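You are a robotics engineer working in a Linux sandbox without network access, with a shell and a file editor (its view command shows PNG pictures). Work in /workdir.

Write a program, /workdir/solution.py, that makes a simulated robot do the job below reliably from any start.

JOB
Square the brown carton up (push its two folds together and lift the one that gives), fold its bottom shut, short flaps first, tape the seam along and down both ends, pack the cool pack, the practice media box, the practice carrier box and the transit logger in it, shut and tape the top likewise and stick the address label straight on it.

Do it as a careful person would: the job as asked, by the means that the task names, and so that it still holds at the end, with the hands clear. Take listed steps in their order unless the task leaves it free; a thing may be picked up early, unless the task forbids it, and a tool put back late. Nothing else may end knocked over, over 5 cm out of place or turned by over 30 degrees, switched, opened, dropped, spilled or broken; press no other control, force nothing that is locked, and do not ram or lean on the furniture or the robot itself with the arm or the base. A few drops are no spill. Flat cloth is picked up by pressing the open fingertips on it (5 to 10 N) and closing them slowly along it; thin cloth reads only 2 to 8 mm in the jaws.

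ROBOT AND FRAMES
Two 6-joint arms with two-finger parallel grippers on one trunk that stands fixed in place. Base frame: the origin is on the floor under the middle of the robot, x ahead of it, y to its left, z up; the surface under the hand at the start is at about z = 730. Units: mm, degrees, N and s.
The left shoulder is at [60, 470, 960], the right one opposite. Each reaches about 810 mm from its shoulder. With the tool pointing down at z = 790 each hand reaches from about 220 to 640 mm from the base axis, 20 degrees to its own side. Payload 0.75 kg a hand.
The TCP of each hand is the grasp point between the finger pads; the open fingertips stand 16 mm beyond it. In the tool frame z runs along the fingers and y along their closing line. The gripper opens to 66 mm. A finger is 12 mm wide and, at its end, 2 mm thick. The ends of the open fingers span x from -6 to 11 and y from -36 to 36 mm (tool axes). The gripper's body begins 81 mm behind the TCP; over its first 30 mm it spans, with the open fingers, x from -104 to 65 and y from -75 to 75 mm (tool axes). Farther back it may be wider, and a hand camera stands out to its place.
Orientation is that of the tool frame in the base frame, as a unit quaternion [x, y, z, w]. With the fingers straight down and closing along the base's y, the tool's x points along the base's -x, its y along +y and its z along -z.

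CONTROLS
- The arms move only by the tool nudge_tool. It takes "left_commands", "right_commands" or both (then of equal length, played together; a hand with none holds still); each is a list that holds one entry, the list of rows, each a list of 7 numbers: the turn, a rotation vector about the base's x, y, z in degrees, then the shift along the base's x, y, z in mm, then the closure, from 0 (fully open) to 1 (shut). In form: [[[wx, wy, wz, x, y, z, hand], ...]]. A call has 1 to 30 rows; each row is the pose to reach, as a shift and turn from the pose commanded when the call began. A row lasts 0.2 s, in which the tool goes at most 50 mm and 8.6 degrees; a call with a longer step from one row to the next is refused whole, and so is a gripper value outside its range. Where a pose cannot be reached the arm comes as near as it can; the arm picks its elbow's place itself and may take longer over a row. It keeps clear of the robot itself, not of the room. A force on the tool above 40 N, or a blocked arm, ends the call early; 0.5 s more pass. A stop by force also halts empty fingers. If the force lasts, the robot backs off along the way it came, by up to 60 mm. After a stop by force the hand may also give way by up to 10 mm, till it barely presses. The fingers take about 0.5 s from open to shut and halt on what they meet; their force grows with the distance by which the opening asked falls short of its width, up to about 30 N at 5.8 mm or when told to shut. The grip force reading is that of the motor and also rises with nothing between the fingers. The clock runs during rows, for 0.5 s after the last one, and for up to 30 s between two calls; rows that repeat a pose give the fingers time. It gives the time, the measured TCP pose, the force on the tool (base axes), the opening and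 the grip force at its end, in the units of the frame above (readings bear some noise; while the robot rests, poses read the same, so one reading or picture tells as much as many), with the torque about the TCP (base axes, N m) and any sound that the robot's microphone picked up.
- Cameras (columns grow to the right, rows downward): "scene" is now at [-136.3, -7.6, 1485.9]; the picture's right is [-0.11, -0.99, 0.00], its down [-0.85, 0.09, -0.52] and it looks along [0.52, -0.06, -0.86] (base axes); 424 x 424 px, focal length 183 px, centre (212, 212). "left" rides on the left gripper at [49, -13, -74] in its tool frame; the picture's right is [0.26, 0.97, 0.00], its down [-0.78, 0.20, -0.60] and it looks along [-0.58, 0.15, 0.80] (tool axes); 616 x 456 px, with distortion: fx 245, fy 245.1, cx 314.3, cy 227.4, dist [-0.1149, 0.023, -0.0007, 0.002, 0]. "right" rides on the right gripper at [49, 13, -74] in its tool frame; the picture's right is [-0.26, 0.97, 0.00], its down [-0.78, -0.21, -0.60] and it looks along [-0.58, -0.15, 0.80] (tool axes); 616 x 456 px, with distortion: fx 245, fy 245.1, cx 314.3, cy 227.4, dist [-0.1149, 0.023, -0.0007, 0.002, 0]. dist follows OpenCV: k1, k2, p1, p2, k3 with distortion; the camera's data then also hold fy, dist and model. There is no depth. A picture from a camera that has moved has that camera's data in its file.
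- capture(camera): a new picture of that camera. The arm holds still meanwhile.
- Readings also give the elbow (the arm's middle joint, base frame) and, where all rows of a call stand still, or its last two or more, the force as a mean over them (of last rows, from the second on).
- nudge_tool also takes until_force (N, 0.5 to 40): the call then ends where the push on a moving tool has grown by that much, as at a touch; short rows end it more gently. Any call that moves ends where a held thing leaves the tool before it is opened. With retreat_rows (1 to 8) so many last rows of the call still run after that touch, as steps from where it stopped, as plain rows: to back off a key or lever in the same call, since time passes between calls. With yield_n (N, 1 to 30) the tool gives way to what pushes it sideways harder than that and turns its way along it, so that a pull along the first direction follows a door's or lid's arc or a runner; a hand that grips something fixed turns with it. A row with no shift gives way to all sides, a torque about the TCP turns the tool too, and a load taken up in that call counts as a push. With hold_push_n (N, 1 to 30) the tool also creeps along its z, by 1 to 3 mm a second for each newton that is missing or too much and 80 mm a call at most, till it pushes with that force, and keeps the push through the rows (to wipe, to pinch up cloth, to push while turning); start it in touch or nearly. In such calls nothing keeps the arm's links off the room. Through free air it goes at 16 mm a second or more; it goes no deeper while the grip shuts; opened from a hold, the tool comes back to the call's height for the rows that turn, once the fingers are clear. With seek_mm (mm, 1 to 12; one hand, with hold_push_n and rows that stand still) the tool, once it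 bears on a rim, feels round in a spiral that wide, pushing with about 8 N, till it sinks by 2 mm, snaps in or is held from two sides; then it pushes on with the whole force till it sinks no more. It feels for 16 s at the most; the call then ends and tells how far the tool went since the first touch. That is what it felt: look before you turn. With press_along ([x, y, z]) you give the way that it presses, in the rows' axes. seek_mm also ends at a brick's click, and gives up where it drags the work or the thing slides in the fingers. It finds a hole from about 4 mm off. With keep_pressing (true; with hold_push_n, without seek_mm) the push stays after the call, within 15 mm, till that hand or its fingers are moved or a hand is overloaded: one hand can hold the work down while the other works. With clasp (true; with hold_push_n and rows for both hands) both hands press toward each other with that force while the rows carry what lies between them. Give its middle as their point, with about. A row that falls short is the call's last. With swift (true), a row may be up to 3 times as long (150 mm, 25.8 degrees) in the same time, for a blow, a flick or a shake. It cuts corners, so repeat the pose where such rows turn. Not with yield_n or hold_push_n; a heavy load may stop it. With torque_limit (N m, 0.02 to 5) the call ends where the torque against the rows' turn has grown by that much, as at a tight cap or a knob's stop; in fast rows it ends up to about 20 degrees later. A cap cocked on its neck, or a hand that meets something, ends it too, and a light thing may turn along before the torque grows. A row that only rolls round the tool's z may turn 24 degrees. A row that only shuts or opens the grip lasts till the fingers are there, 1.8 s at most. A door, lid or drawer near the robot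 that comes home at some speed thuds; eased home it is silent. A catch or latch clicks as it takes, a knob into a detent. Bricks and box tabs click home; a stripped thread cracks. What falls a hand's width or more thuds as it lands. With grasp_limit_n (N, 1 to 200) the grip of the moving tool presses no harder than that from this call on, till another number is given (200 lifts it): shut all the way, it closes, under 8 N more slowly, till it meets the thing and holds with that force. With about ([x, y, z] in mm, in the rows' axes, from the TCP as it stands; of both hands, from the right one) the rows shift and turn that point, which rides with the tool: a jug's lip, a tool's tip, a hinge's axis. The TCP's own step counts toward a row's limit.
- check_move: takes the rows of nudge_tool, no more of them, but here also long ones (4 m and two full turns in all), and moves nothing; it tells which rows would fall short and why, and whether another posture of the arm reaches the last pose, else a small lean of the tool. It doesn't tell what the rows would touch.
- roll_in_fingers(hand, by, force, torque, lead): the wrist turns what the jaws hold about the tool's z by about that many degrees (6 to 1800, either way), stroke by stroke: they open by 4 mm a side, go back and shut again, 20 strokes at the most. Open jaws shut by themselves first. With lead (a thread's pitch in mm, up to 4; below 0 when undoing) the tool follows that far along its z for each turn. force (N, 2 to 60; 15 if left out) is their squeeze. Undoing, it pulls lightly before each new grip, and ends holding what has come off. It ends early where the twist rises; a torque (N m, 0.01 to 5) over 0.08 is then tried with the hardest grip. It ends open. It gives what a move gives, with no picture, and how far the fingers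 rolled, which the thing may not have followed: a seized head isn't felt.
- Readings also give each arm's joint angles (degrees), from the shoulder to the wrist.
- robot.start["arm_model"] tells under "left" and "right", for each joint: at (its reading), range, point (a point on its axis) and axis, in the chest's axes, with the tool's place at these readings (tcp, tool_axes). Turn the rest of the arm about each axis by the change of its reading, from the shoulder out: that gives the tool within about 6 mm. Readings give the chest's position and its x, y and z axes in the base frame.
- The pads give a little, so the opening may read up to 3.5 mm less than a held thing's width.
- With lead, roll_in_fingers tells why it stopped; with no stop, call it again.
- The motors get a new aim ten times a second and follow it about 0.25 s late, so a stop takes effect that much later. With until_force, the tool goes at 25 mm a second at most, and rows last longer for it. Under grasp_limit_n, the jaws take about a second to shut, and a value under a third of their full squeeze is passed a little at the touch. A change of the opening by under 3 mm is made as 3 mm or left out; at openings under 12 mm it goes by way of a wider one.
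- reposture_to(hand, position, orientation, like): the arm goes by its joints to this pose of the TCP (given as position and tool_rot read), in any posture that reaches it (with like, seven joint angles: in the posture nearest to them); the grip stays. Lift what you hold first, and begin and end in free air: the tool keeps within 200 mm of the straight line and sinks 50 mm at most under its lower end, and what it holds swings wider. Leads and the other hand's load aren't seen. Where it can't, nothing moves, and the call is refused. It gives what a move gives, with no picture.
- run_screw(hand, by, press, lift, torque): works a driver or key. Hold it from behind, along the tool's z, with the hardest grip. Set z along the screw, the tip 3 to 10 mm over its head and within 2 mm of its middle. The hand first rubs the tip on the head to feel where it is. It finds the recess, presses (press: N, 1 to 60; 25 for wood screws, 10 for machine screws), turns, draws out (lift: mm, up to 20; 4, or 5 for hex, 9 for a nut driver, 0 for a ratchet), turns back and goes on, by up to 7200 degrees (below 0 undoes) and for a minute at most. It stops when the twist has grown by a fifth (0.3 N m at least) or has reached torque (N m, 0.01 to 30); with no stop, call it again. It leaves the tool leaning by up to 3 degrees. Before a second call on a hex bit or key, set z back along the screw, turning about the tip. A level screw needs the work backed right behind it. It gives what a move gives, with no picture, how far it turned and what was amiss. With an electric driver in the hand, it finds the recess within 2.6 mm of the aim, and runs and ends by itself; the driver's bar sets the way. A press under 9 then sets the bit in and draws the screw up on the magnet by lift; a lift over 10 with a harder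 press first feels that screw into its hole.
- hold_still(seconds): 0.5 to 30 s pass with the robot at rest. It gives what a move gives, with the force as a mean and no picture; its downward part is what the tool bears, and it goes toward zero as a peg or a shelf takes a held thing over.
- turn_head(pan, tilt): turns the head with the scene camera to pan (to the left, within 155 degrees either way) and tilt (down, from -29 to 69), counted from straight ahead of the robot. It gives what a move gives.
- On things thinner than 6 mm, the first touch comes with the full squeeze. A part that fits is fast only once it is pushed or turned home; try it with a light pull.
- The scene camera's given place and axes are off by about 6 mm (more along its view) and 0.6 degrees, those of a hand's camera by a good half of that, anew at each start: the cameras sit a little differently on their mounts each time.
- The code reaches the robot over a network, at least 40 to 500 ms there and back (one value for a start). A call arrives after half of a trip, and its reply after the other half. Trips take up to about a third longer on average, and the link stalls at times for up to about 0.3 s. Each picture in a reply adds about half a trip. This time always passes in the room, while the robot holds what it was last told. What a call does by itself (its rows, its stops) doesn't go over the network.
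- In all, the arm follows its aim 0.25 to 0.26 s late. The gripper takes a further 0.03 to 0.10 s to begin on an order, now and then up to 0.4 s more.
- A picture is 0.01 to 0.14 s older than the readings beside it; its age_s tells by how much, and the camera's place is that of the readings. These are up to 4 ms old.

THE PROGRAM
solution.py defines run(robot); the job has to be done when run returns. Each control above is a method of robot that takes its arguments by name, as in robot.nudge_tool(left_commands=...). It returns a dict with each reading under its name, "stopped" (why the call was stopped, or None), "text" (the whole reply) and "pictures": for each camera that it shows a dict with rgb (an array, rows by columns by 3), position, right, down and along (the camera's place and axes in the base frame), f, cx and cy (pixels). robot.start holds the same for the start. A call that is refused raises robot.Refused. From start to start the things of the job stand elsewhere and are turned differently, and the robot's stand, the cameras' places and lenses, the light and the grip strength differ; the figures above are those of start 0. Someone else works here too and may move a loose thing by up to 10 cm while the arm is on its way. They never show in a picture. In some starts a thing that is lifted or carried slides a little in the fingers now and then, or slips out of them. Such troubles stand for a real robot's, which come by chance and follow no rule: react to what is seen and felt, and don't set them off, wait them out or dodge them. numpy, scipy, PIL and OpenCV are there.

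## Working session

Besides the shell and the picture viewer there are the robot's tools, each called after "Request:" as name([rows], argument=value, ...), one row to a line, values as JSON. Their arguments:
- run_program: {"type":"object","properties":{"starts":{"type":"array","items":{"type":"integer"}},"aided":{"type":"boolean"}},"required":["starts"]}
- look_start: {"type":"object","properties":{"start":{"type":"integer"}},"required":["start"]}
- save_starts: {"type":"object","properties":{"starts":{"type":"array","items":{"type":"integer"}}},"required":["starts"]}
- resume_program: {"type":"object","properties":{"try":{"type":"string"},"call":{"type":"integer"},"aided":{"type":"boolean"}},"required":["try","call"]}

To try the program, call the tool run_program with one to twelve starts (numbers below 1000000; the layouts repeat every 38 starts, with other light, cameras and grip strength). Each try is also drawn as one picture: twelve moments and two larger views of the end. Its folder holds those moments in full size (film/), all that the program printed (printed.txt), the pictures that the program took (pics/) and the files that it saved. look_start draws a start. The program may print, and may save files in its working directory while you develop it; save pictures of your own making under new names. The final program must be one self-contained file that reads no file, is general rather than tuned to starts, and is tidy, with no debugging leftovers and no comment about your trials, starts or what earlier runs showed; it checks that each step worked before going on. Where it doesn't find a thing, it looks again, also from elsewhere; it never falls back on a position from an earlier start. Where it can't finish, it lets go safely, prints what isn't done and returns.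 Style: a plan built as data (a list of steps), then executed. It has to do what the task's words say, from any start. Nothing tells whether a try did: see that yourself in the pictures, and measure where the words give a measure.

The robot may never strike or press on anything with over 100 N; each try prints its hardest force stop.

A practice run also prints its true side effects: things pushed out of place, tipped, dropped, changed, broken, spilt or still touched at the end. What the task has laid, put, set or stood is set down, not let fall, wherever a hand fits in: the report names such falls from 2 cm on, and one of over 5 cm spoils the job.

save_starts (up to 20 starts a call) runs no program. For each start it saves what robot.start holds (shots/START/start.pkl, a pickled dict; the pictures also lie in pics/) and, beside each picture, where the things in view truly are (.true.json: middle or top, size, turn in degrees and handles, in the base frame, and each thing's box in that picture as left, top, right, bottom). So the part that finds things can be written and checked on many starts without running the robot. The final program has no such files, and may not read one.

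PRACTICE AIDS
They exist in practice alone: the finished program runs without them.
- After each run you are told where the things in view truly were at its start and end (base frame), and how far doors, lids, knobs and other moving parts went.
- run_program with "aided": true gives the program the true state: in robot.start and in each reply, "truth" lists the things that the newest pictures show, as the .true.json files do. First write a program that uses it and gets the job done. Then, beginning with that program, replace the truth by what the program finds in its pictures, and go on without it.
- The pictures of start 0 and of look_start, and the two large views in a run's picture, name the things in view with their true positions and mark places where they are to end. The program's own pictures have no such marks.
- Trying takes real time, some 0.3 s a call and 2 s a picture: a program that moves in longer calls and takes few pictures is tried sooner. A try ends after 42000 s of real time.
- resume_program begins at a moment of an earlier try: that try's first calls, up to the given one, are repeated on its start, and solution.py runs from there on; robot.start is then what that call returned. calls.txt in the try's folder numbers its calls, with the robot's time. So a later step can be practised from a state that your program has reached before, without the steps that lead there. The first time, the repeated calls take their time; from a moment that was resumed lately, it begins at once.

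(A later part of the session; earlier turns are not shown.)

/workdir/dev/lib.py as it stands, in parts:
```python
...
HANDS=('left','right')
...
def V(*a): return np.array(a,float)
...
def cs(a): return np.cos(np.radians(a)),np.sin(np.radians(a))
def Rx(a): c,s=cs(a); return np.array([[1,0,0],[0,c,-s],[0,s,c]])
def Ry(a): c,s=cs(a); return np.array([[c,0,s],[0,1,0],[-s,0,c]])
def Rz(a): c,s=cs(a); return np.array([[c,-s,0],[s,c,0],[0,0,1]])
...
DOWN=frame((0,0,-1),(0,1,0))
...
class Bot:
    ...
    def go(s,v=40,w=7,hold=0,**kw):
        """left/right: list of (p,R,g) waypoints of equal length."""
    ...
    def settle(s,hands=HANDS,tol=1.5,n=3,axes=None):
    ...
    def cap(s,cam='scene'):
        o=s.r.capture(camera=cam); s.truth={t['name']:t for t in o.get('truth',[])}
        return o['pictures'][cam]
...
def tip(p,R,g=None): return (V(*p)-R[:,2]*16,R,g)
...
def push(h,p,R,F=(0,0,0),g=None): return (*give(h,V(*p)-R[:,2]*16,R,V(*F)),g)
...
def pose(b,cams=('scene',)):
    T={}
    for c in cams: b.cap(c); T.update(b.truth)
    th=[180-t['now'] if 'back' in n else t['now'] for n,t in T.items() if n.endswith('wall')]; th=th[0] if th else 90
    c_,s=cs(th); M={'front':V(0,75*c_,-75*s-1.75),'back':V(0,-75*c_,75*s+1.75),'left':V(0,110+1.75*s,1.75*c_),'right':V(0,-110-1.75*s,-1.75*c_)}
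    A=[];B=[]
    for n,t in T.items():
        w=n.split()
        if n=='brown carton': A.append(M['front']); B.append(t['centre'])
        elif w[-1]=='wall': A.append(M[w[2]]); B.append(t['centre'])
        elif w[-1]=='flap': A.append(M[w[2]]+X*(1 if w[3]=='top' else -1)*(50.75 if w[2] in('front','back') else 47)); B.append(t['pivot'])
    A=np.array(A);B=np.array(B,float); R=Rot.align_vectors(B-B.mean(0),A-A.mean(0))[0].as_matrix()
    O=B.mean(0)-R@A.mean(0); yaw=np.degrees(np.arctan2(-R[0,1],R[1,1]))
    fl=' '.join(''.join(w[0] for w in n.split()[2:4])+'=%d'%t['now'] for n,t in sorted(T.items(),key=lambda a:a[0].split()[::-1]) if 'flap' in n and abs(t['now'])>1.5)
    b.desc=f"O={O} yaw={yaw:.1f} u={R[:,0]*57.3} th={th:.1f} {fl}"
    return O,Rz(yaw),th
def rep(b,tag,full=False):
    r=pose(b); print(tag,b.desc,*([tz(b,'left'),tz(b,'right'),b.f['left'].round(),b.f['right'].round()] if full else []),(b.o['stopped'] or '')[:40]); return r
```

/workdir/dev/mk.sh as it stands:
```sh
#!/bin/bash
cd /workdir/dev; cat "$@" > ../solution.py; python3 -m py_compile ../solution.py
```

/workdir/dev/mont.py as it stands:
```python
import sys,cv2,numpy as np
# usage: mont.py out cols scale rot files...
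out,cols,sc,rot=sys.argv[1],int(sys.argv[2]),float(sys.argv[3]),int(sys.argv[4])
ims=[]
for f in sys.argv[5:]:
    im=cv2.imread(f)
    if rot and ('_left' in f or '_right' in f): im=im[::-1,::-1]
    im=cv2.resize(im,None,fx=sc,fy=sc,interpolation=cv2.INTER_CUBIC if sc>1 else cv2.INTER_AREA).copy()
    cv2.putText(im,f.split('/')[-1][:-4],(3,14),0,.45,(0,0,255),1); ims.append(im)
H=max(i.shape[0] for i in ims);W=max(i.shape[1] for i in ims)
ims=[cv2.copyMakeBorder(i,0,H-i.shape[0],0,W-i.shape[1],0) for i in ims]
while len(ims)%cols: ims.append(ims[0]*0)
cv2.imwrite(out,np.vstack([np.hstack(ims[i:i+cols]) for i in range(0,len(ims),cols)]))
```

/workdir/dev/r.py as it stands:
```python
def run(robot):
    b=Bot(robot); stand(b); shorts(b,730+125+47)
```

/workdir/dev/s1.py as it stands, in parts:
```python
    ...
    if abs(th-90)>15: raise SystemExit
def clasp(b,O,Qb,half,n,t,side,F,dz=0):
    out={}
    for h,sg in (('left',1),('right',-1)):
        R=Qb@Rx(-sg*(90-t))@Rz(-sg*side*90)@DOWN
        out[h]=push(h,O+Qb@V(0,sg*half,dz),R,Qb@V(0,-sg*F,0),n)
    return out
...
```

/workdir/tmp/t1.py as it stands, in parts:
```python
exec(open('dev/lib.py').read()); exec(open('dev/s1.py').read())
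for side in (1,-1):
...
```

Request:
resume_program(try="024_start3", call=41, aided=true)

```text
start 3: the program ran to its end; ended at 142 s after 44 calls; force stops 0; side effects: none; picture: runs/026_start3/film.png
truly, at the start (base frame, mm): brown carton middle [420.0, -15.0, 732.0], turned -90.0 degrees; cool pack middle [367.0, 174.0, 742.0], turned 162.0 degrees; brown carton inside top [375.0, -15.0, 808.0], turned -90.0 degrees; practice media box middle [363.0, 392.0, 749.0], turned -106.0 degrees; practice carrier box middle [549.0, 256.0, 743.0], turned -108.0 degrees; transit logger middle [432.0, 276.0, 739.0], turned 107.0 degrees; address label middle [375.0, -535.0, 806.0], turned -90.0 degrees; brown carton back bottom flap middle [331.0, -165.0, 741.0], turned to 0.0 degrees (shut 90.0, open 0.0); brown carton back wall middle [420.0, -165.0, 741.0], turned to 178.0 degrees (shut 90.0, open 0.0); brown carton front bottom flap middle [331.0, -15.0, 732.0], turned to 0.0 degrees (shut 90.0, open 0.0); brown carton left bottom flap middle [335.0, 20.0, 738.0], turned to 0.0 degrees (shut 90.0, open 0.0); brown carton left wall middle [420.0, 20.0, 738.0], turned to 2.0 degrees (shut 90.0, open 0.0); brown carton back top flap middle [509.0, -165.0, 741.0], turned to 0.0 degrees (shut 90.0, open 0.0); brown carton front top flap middle [509.0, -15.0, 732.0], turned to 0.0 degrees (shut 90.0, open 0.0); brown carton left top flap middle [505.0, 20.0, 738.0], turned to 0.0 degrees (shut 90.0, open 0.0); blue tape gun middle [444.0, -391.0, 759.0], turned 10.0 degrees
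truly, at the end (base frame, mm): cool pack middle [368.0, 232.0, 742.0], turned 176.0 degrees; brown carton inside top [338.0, 95.0, 808.0], turned -94.0 degrees; practice media box middle [363.0, 392.0, 749.0], turned -106.0 degrees; practice carrier box middle [549.0, 256.0, 743.0], turned -108.0 degrees; transit logger middle [433.0, 277.0, 739.0], turned 108.0 degrees; address label middle [375.0, -535.0, 806.0], turned -90.0 degrees; brown carton back wall middle [377.0, -5.0, 850.0], turned to 130.2 degrees (shut 90.0, open 0.0); brown carton back top flap middle [465.0, -10.0, 850.0], turned to 0.0 degrees (shut 90.0, open 0.0); brown carton back bottom flap middle [288.0, 1.0, 850.0], turned to 0.1 degrees (shut 90.0, open 0.0); brown carton left wall middle [387.0, 155.0, 792.0], turned to 49.8 degrees (shut 90.0, open 0.0); brown carton left bottom flap middle [302.0, 160.0, 792.0], turned to -0.0 degrees (shut 90.0, open 0.0); brown carton right top flap middle [457.0, -73.0, 790.0], turned to -0.0 degrees (shut 90.0, open 0.0); brown carton left top flap middle [471.0, 150.0, 792.0], turned to 0.0 degrees (shut 90.0, open 0.0); brown carton right bottom flap middle [288.0, -62.0, 790.0], turned to -0.0 degrees (shut 90.0, open 0.0); brown carton front bottom flap middle [294.0, 97.0, 732.0], turned to 0.6 degrees (shut 90.0, open 0.0); brown carton front top flap middle [471.0, 86.0, 732.0], turned to 0.5 degrees (shut 90.0, open 0.0)
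truly, parts that move: brown carton back bottom flap turns from 90 (shut) to 0 (open) degrees: 0 at the start, 0 to 0.1 on the way, 0.1 at the end; brown carton back wall turns from 90 (shut) to 0 (open) degrees: 178 at the start, 89.3 to 178 on the way, 130.2 at the end; brown carton front bottom flap turns from 90 (shut) to 0 (open) degrees: 0 at the start, 0 to 0.6 on the way, 0.6 at the end; brown carton left bottom flap turns from 90 (shut) to 0 (open) degrees: 0 at the start, 0 to 0 on the way, -0 at the end; brown carton left wall turns from 90 (shut) to 0 (open) degrees: 2 at the start, 2 to 90.7 on the way, 49.8 at the end; brown carton back top flap turns from 90 (shut) to 0 (open) degrees: 0 at the start, 0 to 0 on the way, 0 at the end; brown carton front top flap turns from 90 (shut) to 0 (open) degrees: 0 at the start, 0 to 0.5 on the way, 0.5 at the end; brown carton left top flap turns from 90 (shut) to 0 (open) degrees: 0 at the start, 0 to 0 on the way, 0 at the end
start O=[392.  -17.2 808.5] yaw=-6.3 u=[56.9 -6.3  0.1] th=85.7  
clasp O=[393.3 -14.4 808.5] yaw=-5.6 u=[57.  -5.6  0. ] th=85.7  [399.3  95.6 822.1] [ 379.7 -131.5  822.7] [-4.  8.  3.] [-4. -9.  3.] 
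turned O=[384.6   3.  798. ] yaw=-5.2 u=[57.1 -5.2  0.1] th=59.0  [396.4  61.2 903.3] [ 405.4 -141.5  906.2] [-6.  3.  4.] [-5. -3.  4.] 
low O=[380.   23.9 778.7] yaw=-3.6 u=[57.2 -3.6  0. ] th=36.6  [400.2  60.3 866.7] [ 403.6 -143.2  865.9] [-5.  3.  5.] [-1. -1.  3.] 
down O=[378.4  27.5 773.5] yaw=-3.8 u=[57.2 -3.8 -0. ] th=31.5  [400.7  61.1 854.8] [ 401.3 -144.1  854.3] [-7.  3.  4.] [-5. -3.  5.] 
free O=[379.7  43.6 791. ] yaw=-3.6 u=[57.2 -3.6 -0. ] th=49.8  [417.4 176.4 972.4] [ 411.8 -257.4  970.7] [ 7. -3. -5.] [ 5.  1. -4.] 
start O=[379.7  43.6 791. ] yaw=-3.6 u=[57.2 -3.6 -0. ] th=49.8  
45 O=[379.7  43.6 791. ] yaw=-3.6 u=[57.2 -3.6 -0. ] th=49.8  [385.4 127.5 938.9] [373.9 -42.  936.7] [-6.  4. -1.] [-5. -5.  0.] 
90 O=[379.7  43.6 791. ] yaw=-3.6 u=[57.2 -3.6 -0. ] th=49.8  [386.1 109.  908.3] [375.6 -22.5 906.3] [ 0. -1.  3.] [-4. -4. -0.] 
120 O=[379.7  43.6 791. ] yaw=-3.6 u=[57.2 -3.6 -0. ] th=49.8  [381.9 111.3 882.7] [375.9 -23.4 883.8] [ 1. -1.  2.] [ 0. -0.  2.] 
rel O=[379.7  43.6 791. ] yaw=-3.6 u=[57.2 -3.6 -0. ] th=49.8  
135 O=[379.7  43.6 791. ] yaw=-3.6 u=[57.2 -3.6 -0. ] th=49.8  [381.8 117.8 869.9] [375.9 -31.5 872.8] [ 3. -2.  2.] [-1. -1.  2.] 
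rel O=[379.7  43.6 791. ] yaw=-3.6 u=[57.2 -3.6 -0. ] th=49.8  
150 O=[379.7  43.6 791. ] yaw=-3.6 u=[57.2 -3.6 -0. ] th=49.8  [383.6 125.2 865.3] [374.4 -38.5 864.5] [2. 0. 2.] [1. 2. 2.] 
rel O=[379.7  43.6 791. ] yaw=-3.6 u=[57.2 -3.6 -0. ] th=49.8  
end O=[379.7  43.6 791. ] yaw=-3.6 u=[57.2 -3.6 -0. ] th=49.8
```

View /workdir/runs/026_start3/film.png

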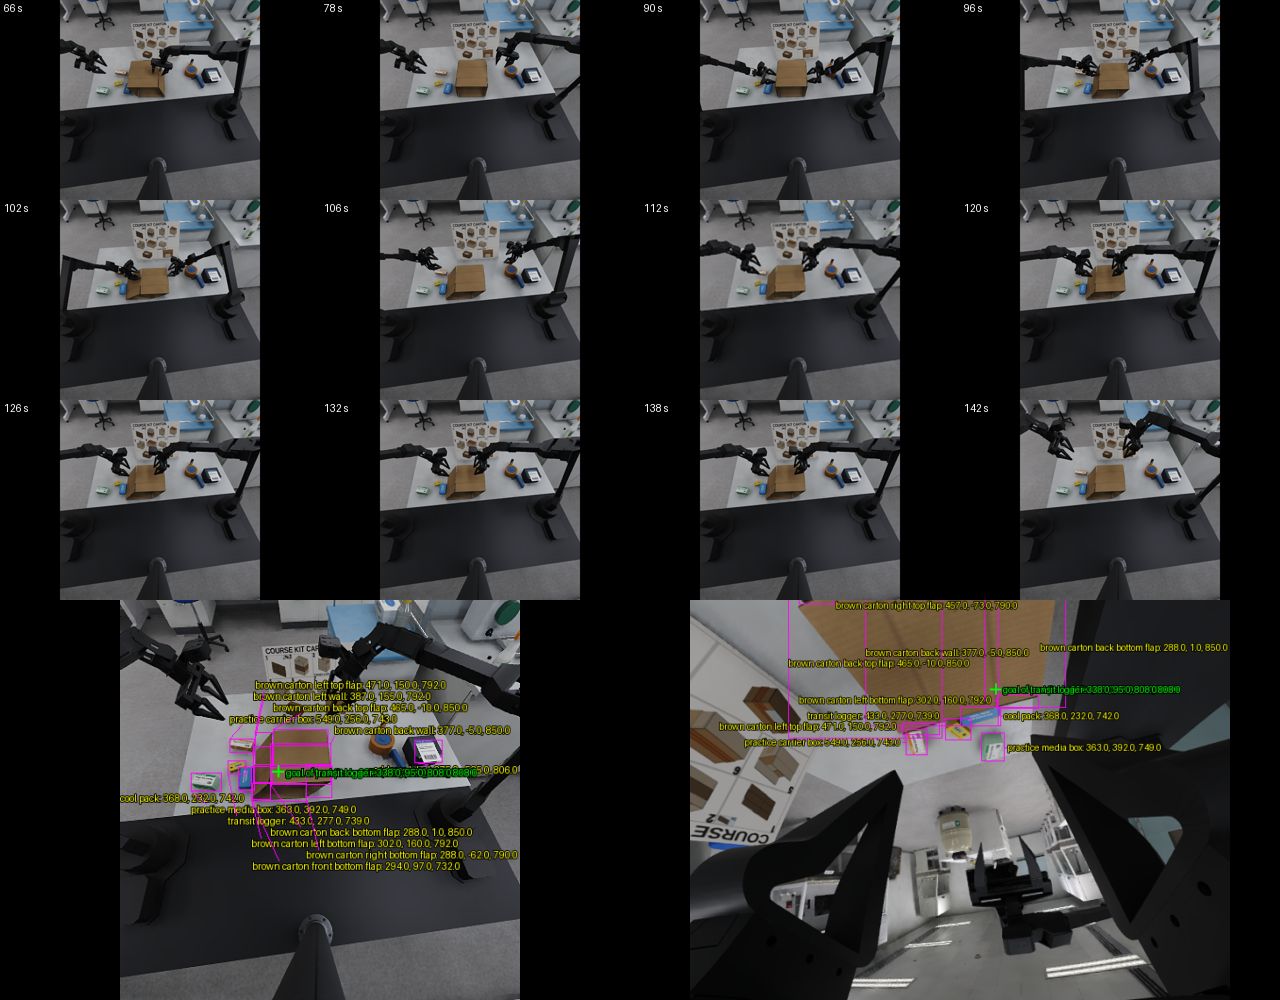

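```bash
cd /workdir
python3 - <<'E'
s=open('dev/s1.py').read()
s=s[:s.index('def clasp')]
s=s.replace('top=120','top=135')
open('dev/s1.py','w').write(s)
E
cat > dev/s2.py <<'E'
def clasp(O,Qb,half,t,F,roll,d=(0,0,0),side=-1):
    out={}
    for h,sg in (('left',1),('right',-1)):
        R=Qb@Ry(roll)@Rx(-sg*(90-t))@Rz(-sg*side*90)@DOWN
        out[h]=push(h,O+Qb@(V(0,sg*half,0)+V(*d)),R,Qb@V(0,-sg*F,0),0)
    return out
def path(ps): return {h:[p[h] for p in ps] for h in HANDS}
HOME=V(400,-40,730)
def stand(b):
    O,Q,th=rep(b,'start'); t=35; F=6; c=lambda O,Q,half=116,F=F:clasp(O,Q,half,t,F,-45,(0,0,10))
    b.go(**path([c(O+Z*100,Q,180,0),c(O,Q,145,0)])); b.settle()
    b.go(**c(O,Q),v=6); rep(b,'clasp',1)
    A=HOME+Z*175
    b.go(**c(O+Z*30,Q),v=10); rep(b,'lift',1)
    b.go(**path([c(A,Ry(a)) for a in range(0,46,15)]),v=15,w=5); rep(b,'45',1)
    b.go(**path([c(A,Ry(a)) for a in range(45,91,15)]),v=15,w=5); rep(b,'turned',1)
    b.go(**c(HOME+Z*135,Ry(90)),v=10); rep(b,'low',1)
    b.go(**c(HOME+Z*123,Ry(90)),v=4); rep(b,'down',1)
    b.go(**path([c(HOME+Z*123,Ry(90),150,0),c(HOME+Z*250,Ry(90),220,0)]),v=15); O,Q,th=rep(b,'free',1)
    if abs(th-90)>15 or abs(O[2]-855)>8: raise SystemExit
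def shorts(b,H):
    O,Q,th=rep(b,'start'); O=V(*O[:2],H)
    def at(a,r,t=35,out=0):
        c,s=cs(a); return {h:tip(O+Q@V(0,sg*(111.75-r*s+(8+out)*c),r*c+(5+out)*s),Q@Rx(-sg*t)@Rz(sg*90)@DOWN,0) for h,sg in (('left',1),('right',-1))}
    b.go(**path([at(0,90,out=50),at(0,45,out=20)])); b.settle()
    for a in (45,90,120,135,150):
        b.go(**path([at(x,45) for x in np.linspace(a-30 if a<130 else a-15,a,4)]),v=8); b.settle(n=1); rep(b,a,1)
        if a>=120:
            b.go(**path([at(x,45) for x in np.linspace(a,50,5)]),v=12); rep(b,'rel')
    b.go(**path([at(30,70),at(20,150,out=80)]),v=20); rep(b,'end'); b.cap('left')
E
dev/mk.sh lib.py s1.py s2.py r.py
```

```text
(no output)
```

Request:
resume_program(try="024_start3", call=41, aided=true)

```text
start 3: the program ran to its end; ended at 107 s after 19 calls; force stops 1, the hardest at 40 N; side effects: none; picture: runs/027_start3/film.png
truly, at the start (base frame, mm): brown carton middle [420.0, -15.0, 732.0], turned -90.0 degrees; cool pack middle [367.0, 174.0, 742.0], turned 162.0 degrees; brown carton inside top [375.0, -15.0, 808.0], turned -90.0 degrees; practice media box middle [363.0, 392.0, 749.0], turned -106.0 degrees; practice carrier box middle [549.0, 256.0, 743.0], turned -108.0 degrees; transit logger middle [432.0, 276.0, 739.0], turned 107.0 degrees; address label middle [375.0, -535.0, 806.0], turned -90.0 degrees; brown carton back bottom flap middle [331.0, -165.0, 741.0], turned to 0.0 degrees (shut 90.0, open 0.0); brown carton back wall middle [420.0, -165.0, 741.0], turned to 178.0 degrees (shut 90.0, open 0.0); brown carton front bottom flap middle [331.0, -15.0, 732.0], turned to 0.0 degrees (shut 90.0, open 0.0); brown carton left bottom flap middle [335.0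, 20.0, 738.0], turned to 0.0 degrees (shut 90.0, open 0.0); brown carton left wall middle [420.0, 20.0, 738.0], turned to 2.0 degrees (shut 90.0, open 0.0); brown carton back top flap middle [509.0, -165.0, 741.0], turned to 0.0 degrees (shut 90.0, open 0.0); brown carton front top flap middle [509.0, -15.0, 732.0], turned to 0.0 degrees (shut 90.0, open 0.0); brown carton left top flap middle [505.0, 20.0, 738.0], turned to 0.0 degrees (shut 90.0, open 0.0); blue tape gun middle [444.0, -391.0, 759.0], turned 10.0 degrees
truly, at the end (base frame, mm): brown carton middle [407.0, 117.0, 732.0], turned -86.0 degrees; cool pack middle [361.0, 254.0, 742.0], turned -176.0 degrees; brown carton inside top [363.0, 115.0, 808.0], turned -86.0 degrees; practice media box middle [363.0, 392.0, 749.0], turned -106.0 degrees; practice carrier box middle [556.0, 276.0, 743.0], turned -115.0 degrees; transit logger middle [432.0, 276.0, 739.0], turned 107.0 degrees; address label middle [375.0, -535.0, 806.0], turned -90.0 degrees; brown carton left wall middle [403.0, 185.0, 795.0], turned to 53.9 degrees (shut 90.0, open 0.0); brown carton left top flap middle [488.0, 190.0, 795.0], turned to 0.1 degrees (shut 90.0, open 0.0); brown carton back wall middle [413.0, 30.0, 857.0], turned to 126.1 degrees (shut 90.0, open 0.0); brown carton left bottom flap middle [318.0, 179.0, 795.0], turned to 0.0 degrees (shut 90.0, open 0.0); brown carton back top flap middle [502.0, 35.0, 857.0], turned to 0.1 degrees (shut 90.0, open 0.0); brown carton back bottom flap middle [325.0, 24.0, 857.0], turned to 0.1 degrees (shut 90.0, open 0.0); blue tape gun middle [444.0, -391.0, 759.0], turned 10.0 degrees; brown carton front top flap middle [496.0, 123.0, 732.0], turned to 0.9 degrees (shut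 90.0, open 0.0); brown carton front bottom flap middle [319.0, 112.0, 732.0], turned to 0.4 degrees (shut 90.0, open 0.0)
truly, parts that move: brown carton back bottom flap turns from 90 (shut) to 0 (open) degrees: 0 at the start, 0 to 0.1 on the way, 0.1 at the end; brown carton back wall turns from 90 (shut) to 0 (open) degrees: 178 at the start, 89.3 to 178 on the way, 126.1 at the end; brown carton front bottom flap turns from 90 (shut) to 0 (open) degrees: 0 at the start, 0 to 0.5 on the way, 0.4 at the end; brown carton left bottom flap turns from 90 (shut) to 0 (open) degrees: 0 at the start, 0 to 0 on the way, 0 at the end; brown carton left wall turns from 90 (shut) to 0 (open) degrees: 2 at the start, 2 to 90.7 on the way, 53.9 at the end; brown carton back top flap turns from 90 (shut) to 0 (open) degrees: 0 at the start, 0 to 0.1 on the way, 0.1 at the end; brown carton front top flap turns from 90 (shut) to 0 (open) degrees: 0 at the start, 0 to 0.9 on the way, 0.9 at the end; brown carton left top flap turns from 90 (shut) to 0 (open) degrees: 0 at the start, 0 to 0.1 on the way, 0.1 at the end
start O=[392.  -17.2 808.5] yaw=-6.3 u=[56.9 -6.3  0.1] th=85.7  
clasp O=[403.8 -14.4 808.5] yaw=-1.8 u=[57.3 -1.8 -0. ] th=86.3  [406.6  99.1 821.9] [ 383.2 -136.1  818.3] [-4. 11.  5.] [ -3. -11.   3.] 
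lift O=[408.8 -13.8 843.8] yaw=1.7 u=[57.3  1.7  0.1] th=62.8  [397.3  87.5 843.6] [ 379.  -126.9  843.8] [ 2.  1. -6.] [ 2. -0. -7.] 
45 O=[402.9 -13.  806.5] yaw=-1.1 u=[57.3 -1.1 -0. ] th=76.0  [396.6  62.9 915.7] [ 399.3 -144.4  912.1] [-6.  3.  2.] [-5. -3.  1.] 
turned O=[402.9 -12.5 806.5] yaw=-1.1 u=[57.3 -1.1 -0. ] th=76.3  [400.6  62.2 907.8] [ 406.1 -143.   907.7] [-7.  2.  2.] [-6. -4.  5.] 
STOP stopped in row 4 (right hand): the force on the tool passed its limit at 40 N (the reading
low O=[414.1  -6.7 803.5] yaw=0.3 u=[57.3  0.3 -0.1] th=68.8  [410.3  57.5 902.6] [ 417.4 -150.6  900.8] [ 1. -1. -2.] [-1. -2.  0.] stopped in row 4 (right hand): the force
down O=[405.   24.1 786.6] yaw=0.2 u=[57.3  0.2  0. ] th=44.4  [401.4  63.2 867.4] [ 405.6 -144.9  864.7] [ 1. -1.  5.] [ 1. -0.  3.] 
free O=[410.4  73.6 794.3] yaw=3.8 u=[57.2  3.8 -0. ] th=53.9  [410.7 177.9 976.8] [ 410.5 -259.5  978.4] [ 1. -2. -4.] [ 1.  0. -4.]
```

```bash
cd /workdir && python3 - <<'E'
s=open('dev/s2.py').read()
a=s.index('def clasp'); e=s.index('def shorts')
s='''def clasp(O,Qb,half,F,hs,d=(0,0,0)):
    out={}
    for (h,sg),(roll,t,side) in zip((('left',1),('right',-1)),hs):
        R=Qb@Ry(roll)@Rx(-sg*(90-t))@Rz(-sg*side*90)@DOWN
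        edge=max((R[:,0]*x for x in (-5,5)),key=lambda e:-sg*e@Qb[:,1])*min(1,abs(t)/10)
        out[h]=push(h,O+Qb@(V(0,sg*half,0)+V(*d))-edge,R,Qb@V(0,-sg*F,0),0)
    return out
def path(ps): return {h:[p[h] for p in ps] for h in HANDS}
HOME=V(400,-40,730)
def stand(b):
    O,Q,th=rep(b,'start'); t=35; F=6
    c=lambda O,Q,half=113.5,F=F,k=0:clasp(O,Q,half,F,((-45,t,-1),(45,t*(1-2*k),1)),(0,0,10))
    b.go(**path([c(O+Z*100,Q,180,0),c(O,Q,145,0)])); b.settle()
    b.go(**c(O,Q),v=6); rep(b,'clasp',1)
    A=HOME+Z*175
    b.go(**c(O+Z*30,Q),v=10); rep(b,'lift',1)
    b.go(**path([c(A,Ry(a),k=a/90) for a in range(0,46,15)]),v=15,w=5); rep(b,'45',1)
    b.go(**path([c(A,Ry(a),k=a/90) for a in range(45,91,15)]),v=15,w=5); O,Q,th=rep(b,'turned',1)
    if O[2]<870: raise SystemExit
    b.go(**c(HOME+Z*135,Ry(90),k=1),v=10); rep(b,'low',1)
    b.go(**c(HOME+Z*123,Ry(90),k=1),v=4); rep(b,'down',1)
    b.go(**path([c(HOME+Z*123,Ry(90),150,0,1),c(HOME+Z*250,Ry(90),220,0,1)]),v=15); O,Q,th=rep(b,'free',1)
    if abs(th-90)>15 or abs(O[2]-855)>8: raise SystemExit
'''+s[e:]
open('dev/s2.py','w').write(s)
E
dev/mk.sh lib.py s1.py s2.py r.py
```

```text
(no output)
```

Request:
resume_program(try="024_start3", call=41, aided=true)

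```text
start 3: the program ran to its end; ended at 96 s after 11 calls; force stops 0; side effects: course carton right is still touched; course carton back top is still touched; picture: runs/028_start3/film.png
truly, at the start (base frame, mm): brown carton middle [420.0, -15.0, 732.0], turned -90.0 degrees; cool pack middle [367.0, 174.0, 742.0], turned 162.0 degrees; brown carton inside top [375.0, -15.0, 808.0], turned -90.0 degrees; practice media box middle [363.0, 392.0, 749.0], turned -106.0 degrees; practice carrier box middle [549.0, 256.0, 743.0], turned -108.0 degrees; transit logger middle [432.0, 276.0, 739.0], turned 107.0 degrees; address label middle [375.0, -535.0, 806.0], turned -90.0 degrees; brown carton back bottom flap middle [331.0, -165.0, 741.0], turned to 0.0 degrees (shut 90.0, open 0.0); brown carton back wall middle [420.0, -165.0, 741.0], turned to 178.0 degrees (shut 90.0, open 0.0); brown carton front bottom flap middle [331.0, -15.0, 732.0], turned to 0.0 degrees (shut 90.0, open 0.0); brown carton left bottom flap middle [335.0, 20.0, 738.0], turned to 0.0 degrees (shut 90.0, open 0.0); brown carton left wall middle [420.0, 20.0, 738.0], turned to 2.0 degrees (shut 90.0, open 0.0); brown carton back top flap middle [509.0, -165.0, 741.0], turned to 0.0 degrees (shut 90.0, open 0.0); brown carton front top flap middle [509.0, -15.0, 732.0], turned to 0.0 degrees (shut 90.0, open 0.0); brown carton left top flap middle [505.0, 20.0, 738.0], turned to 0.0 degrees (shut 90.0, open 0.0); blue tape gun middle [444.0, -391.0, 759.0], turned 10.0 degrees
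truly, at the end (base frame, mm): brown carton middle [375.0, -1.0, 732.0], turned -79.0 degrees; cool pack middle [367.0, 191.0, 742.0], turned 166.0 degrees; practice media box middle [363.0, 392.0, 749.0], turned -106.0 degrees; practice carrier box middle [549.0, 256.0, 743.0], turned -108.0 degrees; transit logger middle [432.0, 276.0, 739.0], turned 107.0 degrees; address label middle [375.0, -535.0, 806.0], turned -90.0 degrees; brown carton right wall middle [400.0, -121.0, 808.0], turned to 81.1 degrees (shut 90.0, open 0.0); brown carton back wall middle [380.0, -23.0, 884.0], turned to 98.9 degrees (shut 90.0, open 0.0); brown carton back top flap middle [467.0, -6.0, 881.0], turned to 4.3 degrees (shut 90.0, open 0.0); brown carton left top flap middle [439.0, 115.0, 808.0], turned to 0.0 degrees (shut 90.0, open 0.0); brown carton left wall middle [356.0, 98.0, 808.0], turned to 81.1 degrees (shut 90.0, open 0.0); brown carton right bottom flap middle [316.0, -138.0, 807.0], turned to 0.0 degrees (shut 90.0, open 0.0); brown carton right top flap middle [483.0, -105.0, 807.0], turned to 0.0 degrees (shut 90.0, open 0.0); brown carton back bottom flap middle [293.0, -40.0, 884.0], turned to 0.0 degrees (shut 90.0, open 0.0); brown carton left bottom flap middle [272.0, 81.0, 808.0], turned to -0.0 degrees (shut 90.0, open 0.0); brown carton front bottom flap middle [288.0, -18.0, 732.0], turned to 0.5 degrees (shut 90.0, open 0.0)
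truly, parts that move: brown carton back bottom flap turns from 90 (shut) to 0 (open) degrees: 0 at the start, 0 to 0 on the way, 0 at the end; brown carton back wall turns from 90 (shut) to 0 (open) degrees: 178 at the start, 89.3 to 178 on the way, 98.9 at the end; brown carton front bottom flap turns from 90 (shut) to 0 (open) degrees: 0 at the start, 0 to 0.5 on the way, 0.5 at the end; brown carton left bottom flap turns from 90 (shut) to 0 (open) degrees: 0 at the start, 0 to 0 on the way, -0 at the end; brown carton left wall turns from 90 (shut) to 0 (open) degrees: 2 at the start, 2 to 90.7 on the way, 81.1 at the end; brown carton back top flap turns from 90 (shut) to 0 (open) degrees: 0 at the start, 0 to 4.3 on the way, 4.3 at the end; brown carton front top flap turns from 90 (shut) to 0 (open) degrees: 0 at the start, 0 to 0 on the way, 0 at the end; brown carton left top flap turns from 90 (shut) to 0 (open) degrees: 0 at the start, 0 to 0 on the way, 0 at the end
start O=[392.  -17.2 808.5] yaw=-6.3 u=[56.9 -6.3  0.1] th=85.7  
clasp O=[393.7 -16.4 808.6] yaw=-5.0 u=[57.1 -4.9  0. ] th=90.0  [408.6  97.9 818.1] [ 375.4 -132.4  816.4] [-4.  9.  3.] [-6. -8.  3.] 
lift O=[392.9 -16.5 808.8] yaw=-5.5 u=[57.  -5.5  0.1] th=90.4  [410.7  97.9 837.9] [ 377.3 -132.3  835.8] [ 5.  4. -7.] [ 5. -4. -5.] 
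45 O=[382.  -14.7 807.5] yaw=13.1 u=[55.8 13.   0. ] th=80.5  [396.4  63.6 909.2] [ 401.2 -142.2  903.1] [-5.  3.  2.] [ 5.  0. -6.] 
turned O=[377.8 -11.7 807.8] yaw=11.3 u=[56.2 11.2 -0. ] th=81.1 bt=4 [401.9  62.8 909.6] [ 406.4 -145.7  895. ] [-5.  2.  5.] [ 2.  0. -6.]
```

```bash
cd /workdir && sed -i 's/t=35; F=6/t=35; F=13/' dev/s2.py && dev/mk.sh lib.py s1.py s2.py r.py
```

```text
(no output)
```

Request:
resume_program(try="024_start3", call=41, aided=true)

```text
start 3: the program ran to its end; ended at 96 s after 11 calls; force stops 0; side effects: course carton back top is still touched; picture: runs/029_start3/film.png
truly, at the start (base frame, mm): brown carton middle [420.0, -15.0, 732.0], turned -90.0 degrees; cool pack middle [367.0, 174.0, 742.0], turned 162.0 degrees; brown carton inside top [375.0, -15.0, 808.0], turned -90.0 degrees; practice media box middle [363.0, 392.0, 749.0], turned -106.0 degrees; practice carrier box middle [549.0, 256.0, 743.0], turned -108.0 degrees; transit logger middle [432.0, 276.0, 739.0], turned 107.0 degrees; address label middle [375.0, -535.0, 806.0], turned -90.0 degrees; brown carton back bottom flap middle [331.0, -165.0, 741.0], turned to 0.0 degrees (shut 90.0, open 0.0); brown carton back wall middle [420.0, -165.0, 741.0], turned to 178.0 degrees (shut 90.0, open 0.0); brown carton front bottom flap middle [331.0, -15.0, 732.0], turned to 0.0 degrees (shut 90.0, open 0.0); brown carton left bottom flap middle [335.0, 20.0, 738.0], turned to 0.0 degrees (shut 90.0, open 0.0); brown carton left wall middle [420.0, 20.0, 738.0], turned to 2.0 degrees (shut 90.0, open 0.0); brown carton back top flap middle [509.0, -165.0, 741.0], turned to 0.0 degrees (shut 90.0, open 0.0); brown carton front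 top flap middle [509.0, -15.0, 732.0], turned to 0.0 degrees (shut 90.0, open 0.0); brown carton left top flap middle [505.0, 20.0, 738.0], turned to 0.0 degrees (shut 90.0, open 0.0); blue tape gun middle [444.0, -391.0, 759.0], turned 10.0 degrees
truly, at the end (base frame, mm): brown carton middle [364.0, 30.0, 732.0], turned -80.0 degrees; cool pack middle [367.0, 193.0, 742.0], turned 168.0 degrees; practice media box middle [363.0, 392.0, 749.0], turned -106.0 degrees; practice carrier box middle [549.0, 256.0, 743.0], turned -108.0 degrees; transit logger middle [432.0, 276.0, 739.0], turned 107.0 degrees; address label middle [375.0, -535.0, 806.0], turned -90.0 degrees; brown carton back wall middle [372.0, -11.0, 880.0], turned to 106.2 degrees (shut 90.0, open 0.0); brown carton back top flap middle [459.0, 6.0, 878.0], turned to 1.9 degrees (shut 90.0, open 0.0); brown carton right wall middle [388.0, -100.0, 805.0], turned to 73.8 degrees (shut 90.0, open 0.0); brown carton left wall middle [348.0, 120.0, 806.0], turned to 73.8 degrees (shut 90.0, open 0.0); brown carton right bottom flap middle [305.0, -115.0, 805.0], turned to 0.0 degrees (shut 90.0, open 0.0); brown carton left top flap middle [431.0, 135.0, 806.0], turned to 0.2 degrees (shut 90.0, open 0.0); brown carton right top flap middle [472.0, -85.0, 805.0], turned to -0.0 degrees (shut 90.0, open 0.0); brown carton back bottom flap middle [284.0, -27.0, 880.0], turned to 0.0 degrees (shut 90.0, open 0.0); brown carton left bottom flap middle [264.0, 105.0, 806.0], turned to 0.0 degrees (shut 90.0, open 0.0); brown carton front bottom flap middle [277.0, 14.0, 732.0], turned to 1.0 degrees (shut 90.0, open 0.0)
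truly, parts that move: brown carton back bottom flap turns from 90 (shut) to 0 (open) degrees: 0 at the start, 0 to 0 on the way, 0 at the end; brown carton back wall turns from 90 (shut) to 0 (open) degrees: 178 at the start, 89.3 to 178 on the way, 106.2 at the end; brown carton front bottom flap turns from 90 (shut) to 0 (open) degrees: 0 at the start, 0 to 1 on the way, 1 at the end; brown carton left bottom flap turns from 90 (shut) to 0 (open) degrees: 0 at the start, 0 to 0 on the way, 0 at the end; brown carton left wall turns from 90 (shut) to 0 (open) degrees: 2 at the start, 2 to 90.7 on the way, 73.8 at the end; brown carton back top flap turns from 90 (shut) to 0 (open) degrees: 0 at the start, 0 to 1.9 on the way, 1.9 at the end; brown carton front top flap turns from 90 (shut) to 0 (open) degrees: 0 at the start, 0 to 0 on the way, 0 at the end; brown carton left top flap turns from 90 (shut) to 0 (open) degrees: 0 at the start, 0 to 0.2 on the way, 0.2 at the end
start O=[392.  -17.2 808.5] yaw=-6.3 u=[56.9 -6.3  0.1] th=85.7  
clasp O=[394.1 -16.5 808.6] yaw=-4.9 u=[57.1 -4.9 -0.1] th=89.8  [408.8  97.8 818.1] [ 376.5 -132.3  815.2] [-4. 17.  4.] [ -7. -17.   3.] 
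lift O=[393.6 -16.6 808.8] yaw=-5.4 u=[57.1 -5.3  0. ] th=90.1  [411.8  97.5 838.4] [ 378.5 -132.5  835. ] [ 6. 11. -8.] [  4. -12.  -6.] 
45 O=[370.5   6.3 804.5] yaw=11.1 u=[56.2 11.   0. ] th=71.0  [383.3  49.9 912.9] [ 393.1 -132.1  908.9] [-5.  3.  2.] [ 5. -1. -2.] 
turned O=[368.    9.8 805.7] yaw=10.3 u=[56.4 10.3 -0.1] th=73.8 bt=1 [386.8  48.8 909.5] [ 395.1 -131.2  898.3] [-5.  2.  4.] [ 2.  1. -6.]
```

```bash
cd /workdir && python3 - <<'E'
s=open('dev/lib.py').read()
s=s.replace("u={R[:,0]*57.3} th","u={R[:,0]*57.3} roll={R[2,1]*57.3:.0f} th")
open('dev/lib.py','w').write(s)
E
cat > dev/r.py <<'E'
def run(robot):
    b=Bot(robot)
    for name,hs in (('opp',((-45,35,-1),(45,35,1))),('opp-1',((-45,35,-1),(45,35,-1))),('opp20',((-45,20,-1),(45,20,-1)))):
        O,Q,th=rep(b,name)
        c=lambda O,half=113.5,F=10:clasp(O,Q,half,F,hs,(0,0,10))
        b.go(**path([c(O+Z*100,180,0),c(O,145,0)])); b.settle()
        b.go(**c(O),v=6); rep(b,'clasp',1); b.cap('left'); b.cap('right')
        for z in (10,20,30,40):
            b.go(**c(O+Z*z),v=3); rep(b,z,1)
        b.go(**path([c(O),c(O,145,0),c(O+Z*100,180,0)]),v=8)
E
dev/mk.sh lib.py s1.py s2.py r.py
```

```text
(no output)
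```

Request:
resume_program(try="024_start3", call=41, aided=true)

```text
start 3: the program ran to its end; ended at 149 s after 52 calls; force stops 0; side effects: none; picture: runs/030_start3/film.png
truly, at the start (base frame, mm): brown carton middle [420.0, -15.0, 732.0], turned -90.0 degrees; cool pack middle [367.0, 174.0, 742.0], turned 162.0 degrees; brown carton inside top [375.0, -15.0, 808.0], turned -90.0 degrees; practice media box middle [363.0, 392.0, 749.0], turned -106.0 degrees; practice carrier box middle [549.0, 256.0, 743.0], turned -108.0 degrees; transit logger middle [432.0, 276.0, 739.0], turned 107.0 degrees; address label middle [375.0, -535.0, 806.0], turned -90.0 degrees; brown carton back bottom flap middle [331.0, -165.0, 741.0], turned to 0.0 degrees (shut 90.0, open 0.0); brown carton back wall middle [420.0, -165.0, 741.0], turned to 178.0 degrees (shut 90.0, open 0.0); brown carton front bottom flap middle [331.0, -15.0, 732.0], turned to 0.0 degrees (shut 90.0, open 0.0); brown carton left bottom flap middle [335.0, 20.0, 738.0], turned to 0.0 degrees (shut 90.0, open 0.0); brown carton left wall middle [420.0, 20.0, 738.0], turned to 2.0 degrees (shut 90.0, open 0.0); brown carton back top flap middle [509.0, -165.0, 741.0], turned to 0.0 degrees (shut 90.0, open 0.0); brown carton front top flap middle [509.0, -15.0, 732.0], turned to 0.0 degrees (shut 90.0, open 0.0); brown carton left top flap middle [505.0, 20.0, 738.0], turned to 0.0 degrees (shut 90.0, open 0.0); blue tape gun middle [444.0, -391.0, 759.0], turned 10.0 degrees
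truly, at the end (base frame, mm): brown carton middle [399.0, -25.0, 732.0], turned -93.0 degrees; cool pack middle [367.0, 191.0, 742.0], turned 166.0 degrees; practice media box middle [363.0, 392.0, 749.0], turned -106.0 degrees; practice carrier box middle [549.0, 256.0, 743.0], turned -108.0 degrees; transit logger middle [432.0, 276.0, 739.0], turned 107.0 degrees; address label middle [375.0, -535.0, 806.0], turned -90.0 degrees; brown carton right wall middle [392.0, -142.0, 808.0], turned to 85.7 degrees (shut 90.0, open 0.0); brown carton left wall middle [405.0, 82.0, 809.0], turned to 85.7 degrees (shut 90.0, open 0.0); brown carton right bottom flap middle [308.0, -137.0, 808.0], turned to 0.0 degrees (shut 90.0, open 0.0); brown carton right top flap middle [477.0, -147.0, 808.0], turned to 0.0 degrees (shut 90.0, open 0.0); brown carton left bottom flap middle [320.0, 86.0, 809.0], turned to -0.0 degrees (shut 90.0, open 0.0); brown carton left top flap middle [490.0, 77.0, 809.0], turned to 0.0 degrees (shut 90.0, open 0.0); brown carton back wall middle [398.0, -36.0, 885.0], turned to 94.3 degrees (shut 90.0, open 0.0); brown carton back bottom flap middle [310.0, -31.0, 885.0], turned to 0.0 degrees (shut 90.0, open 0.0); brown carton back top flap middle [487.0, -41.0, 885.0], turned to 0.0 degrees (shut 90.0, open 0.0); blue tape gun middle [444.0, -391.0, 759.0], turned 10.0 degrees
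truly, parts that move: brown carton back bottom flap turns from 90 (shut) to 0 (open) degrees: 0 at the start, 0 to 0 on the way, 0 at the end; brown carton back wall turns from 90 (shut) to 0 (open) degrees: 178 at the start, 89.3 to 178 on the way, 94.3 at the end; brown carton front bottom flap turns from 90 (shut) to 0 (open) degrees: 0 at the start, 0 to 0.5 on the way, 0.5 at the end; brown carton left bottom flap turns from 90 (shut) to 0 (open) degrees: 0 at the start, 0 to 0 on the way, -0 at the end; brown carton left wall turns from 90 (shut) to 0 (open) degrees: 2 at the start, 2 to 90.7 on the way, 85.7 at the end; brown carton back top flap turns from 90 (shut) to 0 (open) degrees: 0 at the start, 0 to 0 on the way, 0 at the end; brown carton front top flap turns from 90 (shut) to 0 (open) degrees: 0 at the start, 0 to 0.4 on the way, 0.4 at the end; brown carton left top flap turns from 90 (shut) to 0 (open) degrees: 0 at the start, 0 to 0 on the way, 0 at the end
opp O=[392.  -17.2 808.5] yaw=-6.3 u=[56.9 -6.3  0.1] roll=0 th=85.7  
clasp O=[394.1 -16.5 808.6] yaw=-4.8 u=[57.1 -4.8 -0.1] roll=0 th=89.6  [408.2  97.5 818.5] [ 375.9 -132.5  814.1] [-5. 14.  4.] [ -7. -15.   3.] 
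10 O=[393.2 -16.5 808.6] yaw=-5.4 u=[57.  -5.4 -0. ] roll=0 th=89.7  [406.5  97.8 817.2] [ 375.9 -132.5  814.1] [ 2. 10. -7.] [  2. -10.  -5.] 
20 O=[393.1 -16.7 808.6] yaw=-5.4 u=[57.  -5.4  0. ] roll=0 th=89.7  [408.9  97.2 827.5] [ 376.7 -133.1  823.6] [ 3. 10. -8.] [  3. -11.  -5.] 
30 O=[393.2 -16.6 808.6] yaw=-5.3 u=[57.1 -5.3 -0. ] roll=0 th=89.9  [410.3  97.2 837.7] [ 378.7 -132.7  833.9] [ 5.  9. -7.] [  4. -10.  -6.] 
40 O=[393.2 -16.6 808.6] yaw=-5.3 u=[57.1 -5.3 -0. ] roll=0 th=89.9  [411.3  97.1 847.9] [ 379.7 -132.9  844.3] [ 5. 10. -8.] [  4. -10.  -4.] 
opp-1 O=[392.8 -21.5 808.5] yaw=-5.0 u=[57.1 -5.  -0.1] roll=0 th=85.7  
clasp O=[395.2 -18.8 808.6] yaw=-3.5 u=[57.2 -3.5 -0. ] roll=0 th=90.0  [407.9  95.8 818.8] [ 377.  -138.9  812.4] [-3. 17.  3.] [ -6. -15.   4.] 
10 O=[394.3 -18.7 808.8] yaw=-4.1 u=[57.2 -4.1  0. ] roll=-0 th=90.1  [406.1  95.9 815.3] [ 377.3 -138.8  812.6] [-2. 12. -6.] [  2. -10.  -6.] 
20 O=[394.3 -18.5 808.8] yaw=-4.1 u=[57.2 -4.1  0. ] roll=-0 th=90.3  [409.2  96.  825. ] [ 379.  -138.6  823. ] [ 3. 11. -8.] [  4. -10.  -6.] 
30 O=[394.2 -18.7 808.8] yaw=-4.0 u=[57.2 -4.   0. ] roll=-0 th=90.3  [410.9  95.8 836.6] [ 379.4 -138.6  832.9] [ 5. 11. -6.] [  4. -11.  -5.] 
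40 O=[394.2 -18.9 808.7] yaw=-4.0 u=[57.2 -4.  -0. ] roll=-0 th=90.2  [412.   95.4 848.2] [ 380.2 -139.1  842.9] [ 5. 10. -7.] [  4. -10.  -6.] 
opp20 O=[393.7 -24.4 808.5] yaw=-4.1 u=[57.2 -4.1 -0. ] roll=0 th=85.7  
clasp O=[403.7 -25.7 808.8] yaw=-3.1 u=[57.2 -3.1  0.1] roll=0 th=90.5  [403.3  87.6 820.2] [ 387.9 -143.6  818.2] [-6. 16.  7.] [ -4. -14.   5.] 
10 O=[404.1 -25.7 808.9] yaw=-3.2 u=[57.2 -3.2 -0.1] roll=-0 th=90.5  [404.1  87.4 820.1] [ 388.2 -143.7  818.5] [-0. 11. -2.] [ 4. -9. -7.] 
20 O=[404.7 -25.6 817. ] yaw=-3.3 u=[57.2 -3.3 -0.7] roll=-1 th=89.6  [405.1  87.6 826.5] [ 388.3 -143.5  828.7] [ 4.  8. -8.] [  5. -10.  -6.] 
30 O=[404.8 -25.5 826.5] yaw=-3.5 u=[57.2 -3.5 -0.6] roll=-1 th=89.4  [405.5  87.2 836.2] [ 388.  -143.6  838.1] [ 4. 10. -8.] [  6. -10.  -6.] 
40 O=[405.4 -25.5 836.6] yaw=-3.4 u=[57.2 -3.4 -0.5] roll=-1 th=89.3  [406.   87.8 846. ] [ 388.5 -143.3  848.5] [ 5.  9. -9.] [  6. -10.  -6.]
```

```bash
cd /workdir && ls runs/030_start3/pics | grep -v json | grep -v scene; python3 dev/mont.py tmp/m.png 2 1 1 $(ls runs/030_start3/pics/*.png | grep -v scene | tail -6)
```

```text
063_left.png
064_right.png
084_left.png
085_right.png
103_left.png
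104_right.png
```

View /workdir/tmp/m.png

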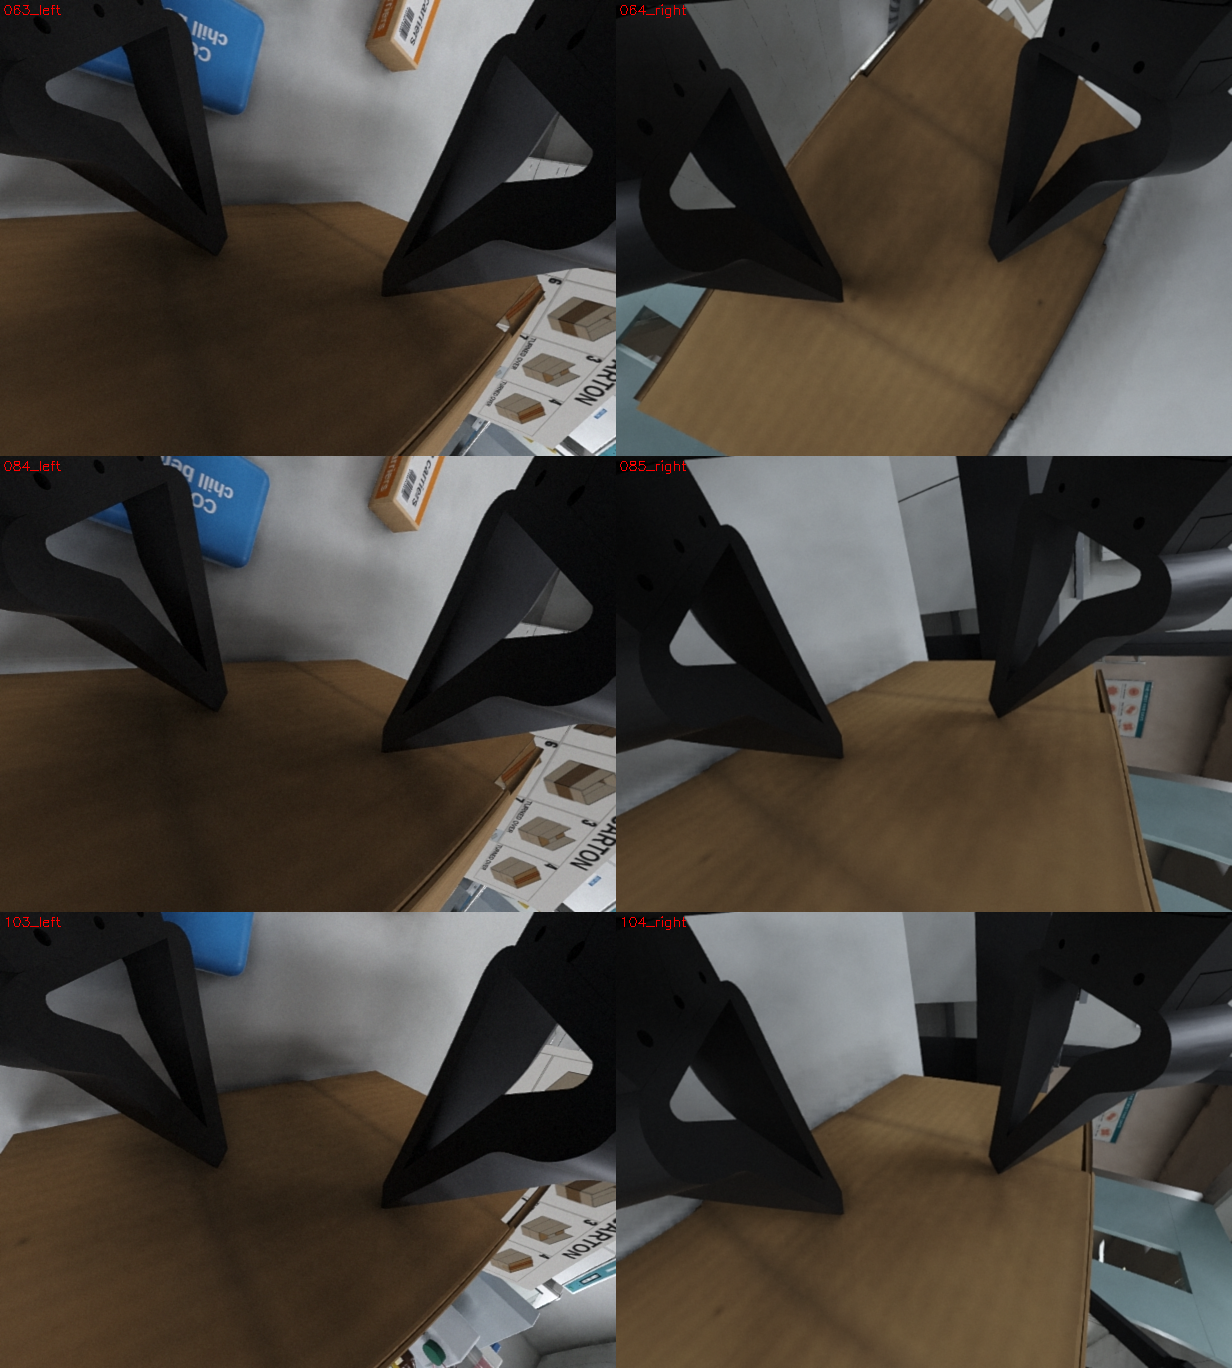

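```bash
cd /workdir && cat > dev/r.py <<'E'
def run(robot):
    b=Bot(robot)
    for side in (-1,1):
      for t,F in ((10,5),(18,5),(24,5),(24,10),(30,10),(45,10)):
        hs=((-45 if side<0 else -30,t,side),(45,t,side))
        O,Q,th=pose(b)
        c=lambda O,half=113.5,F=F:clasp(O,Q,half,F,hs,(0,0,15))
        if t==10: b.go(**path([c(O+Z*120,200,0)]))
        b.go(**c(O,135,0)); b.settle(n=2)
        b.go(**c(O),v=6)
        b.go(**c(O+Z*35),v=4); rep(b,f'{side} {t} {F}',1)
        b.go(**path([c(O-Z*5),c(O,135,0)]),v=8)
      b.go(**path([c(O+Z*120,200,0)]))
E
dev/mk.sh lib.py s1.py s2.py r.py
```

```text
(no output)
```

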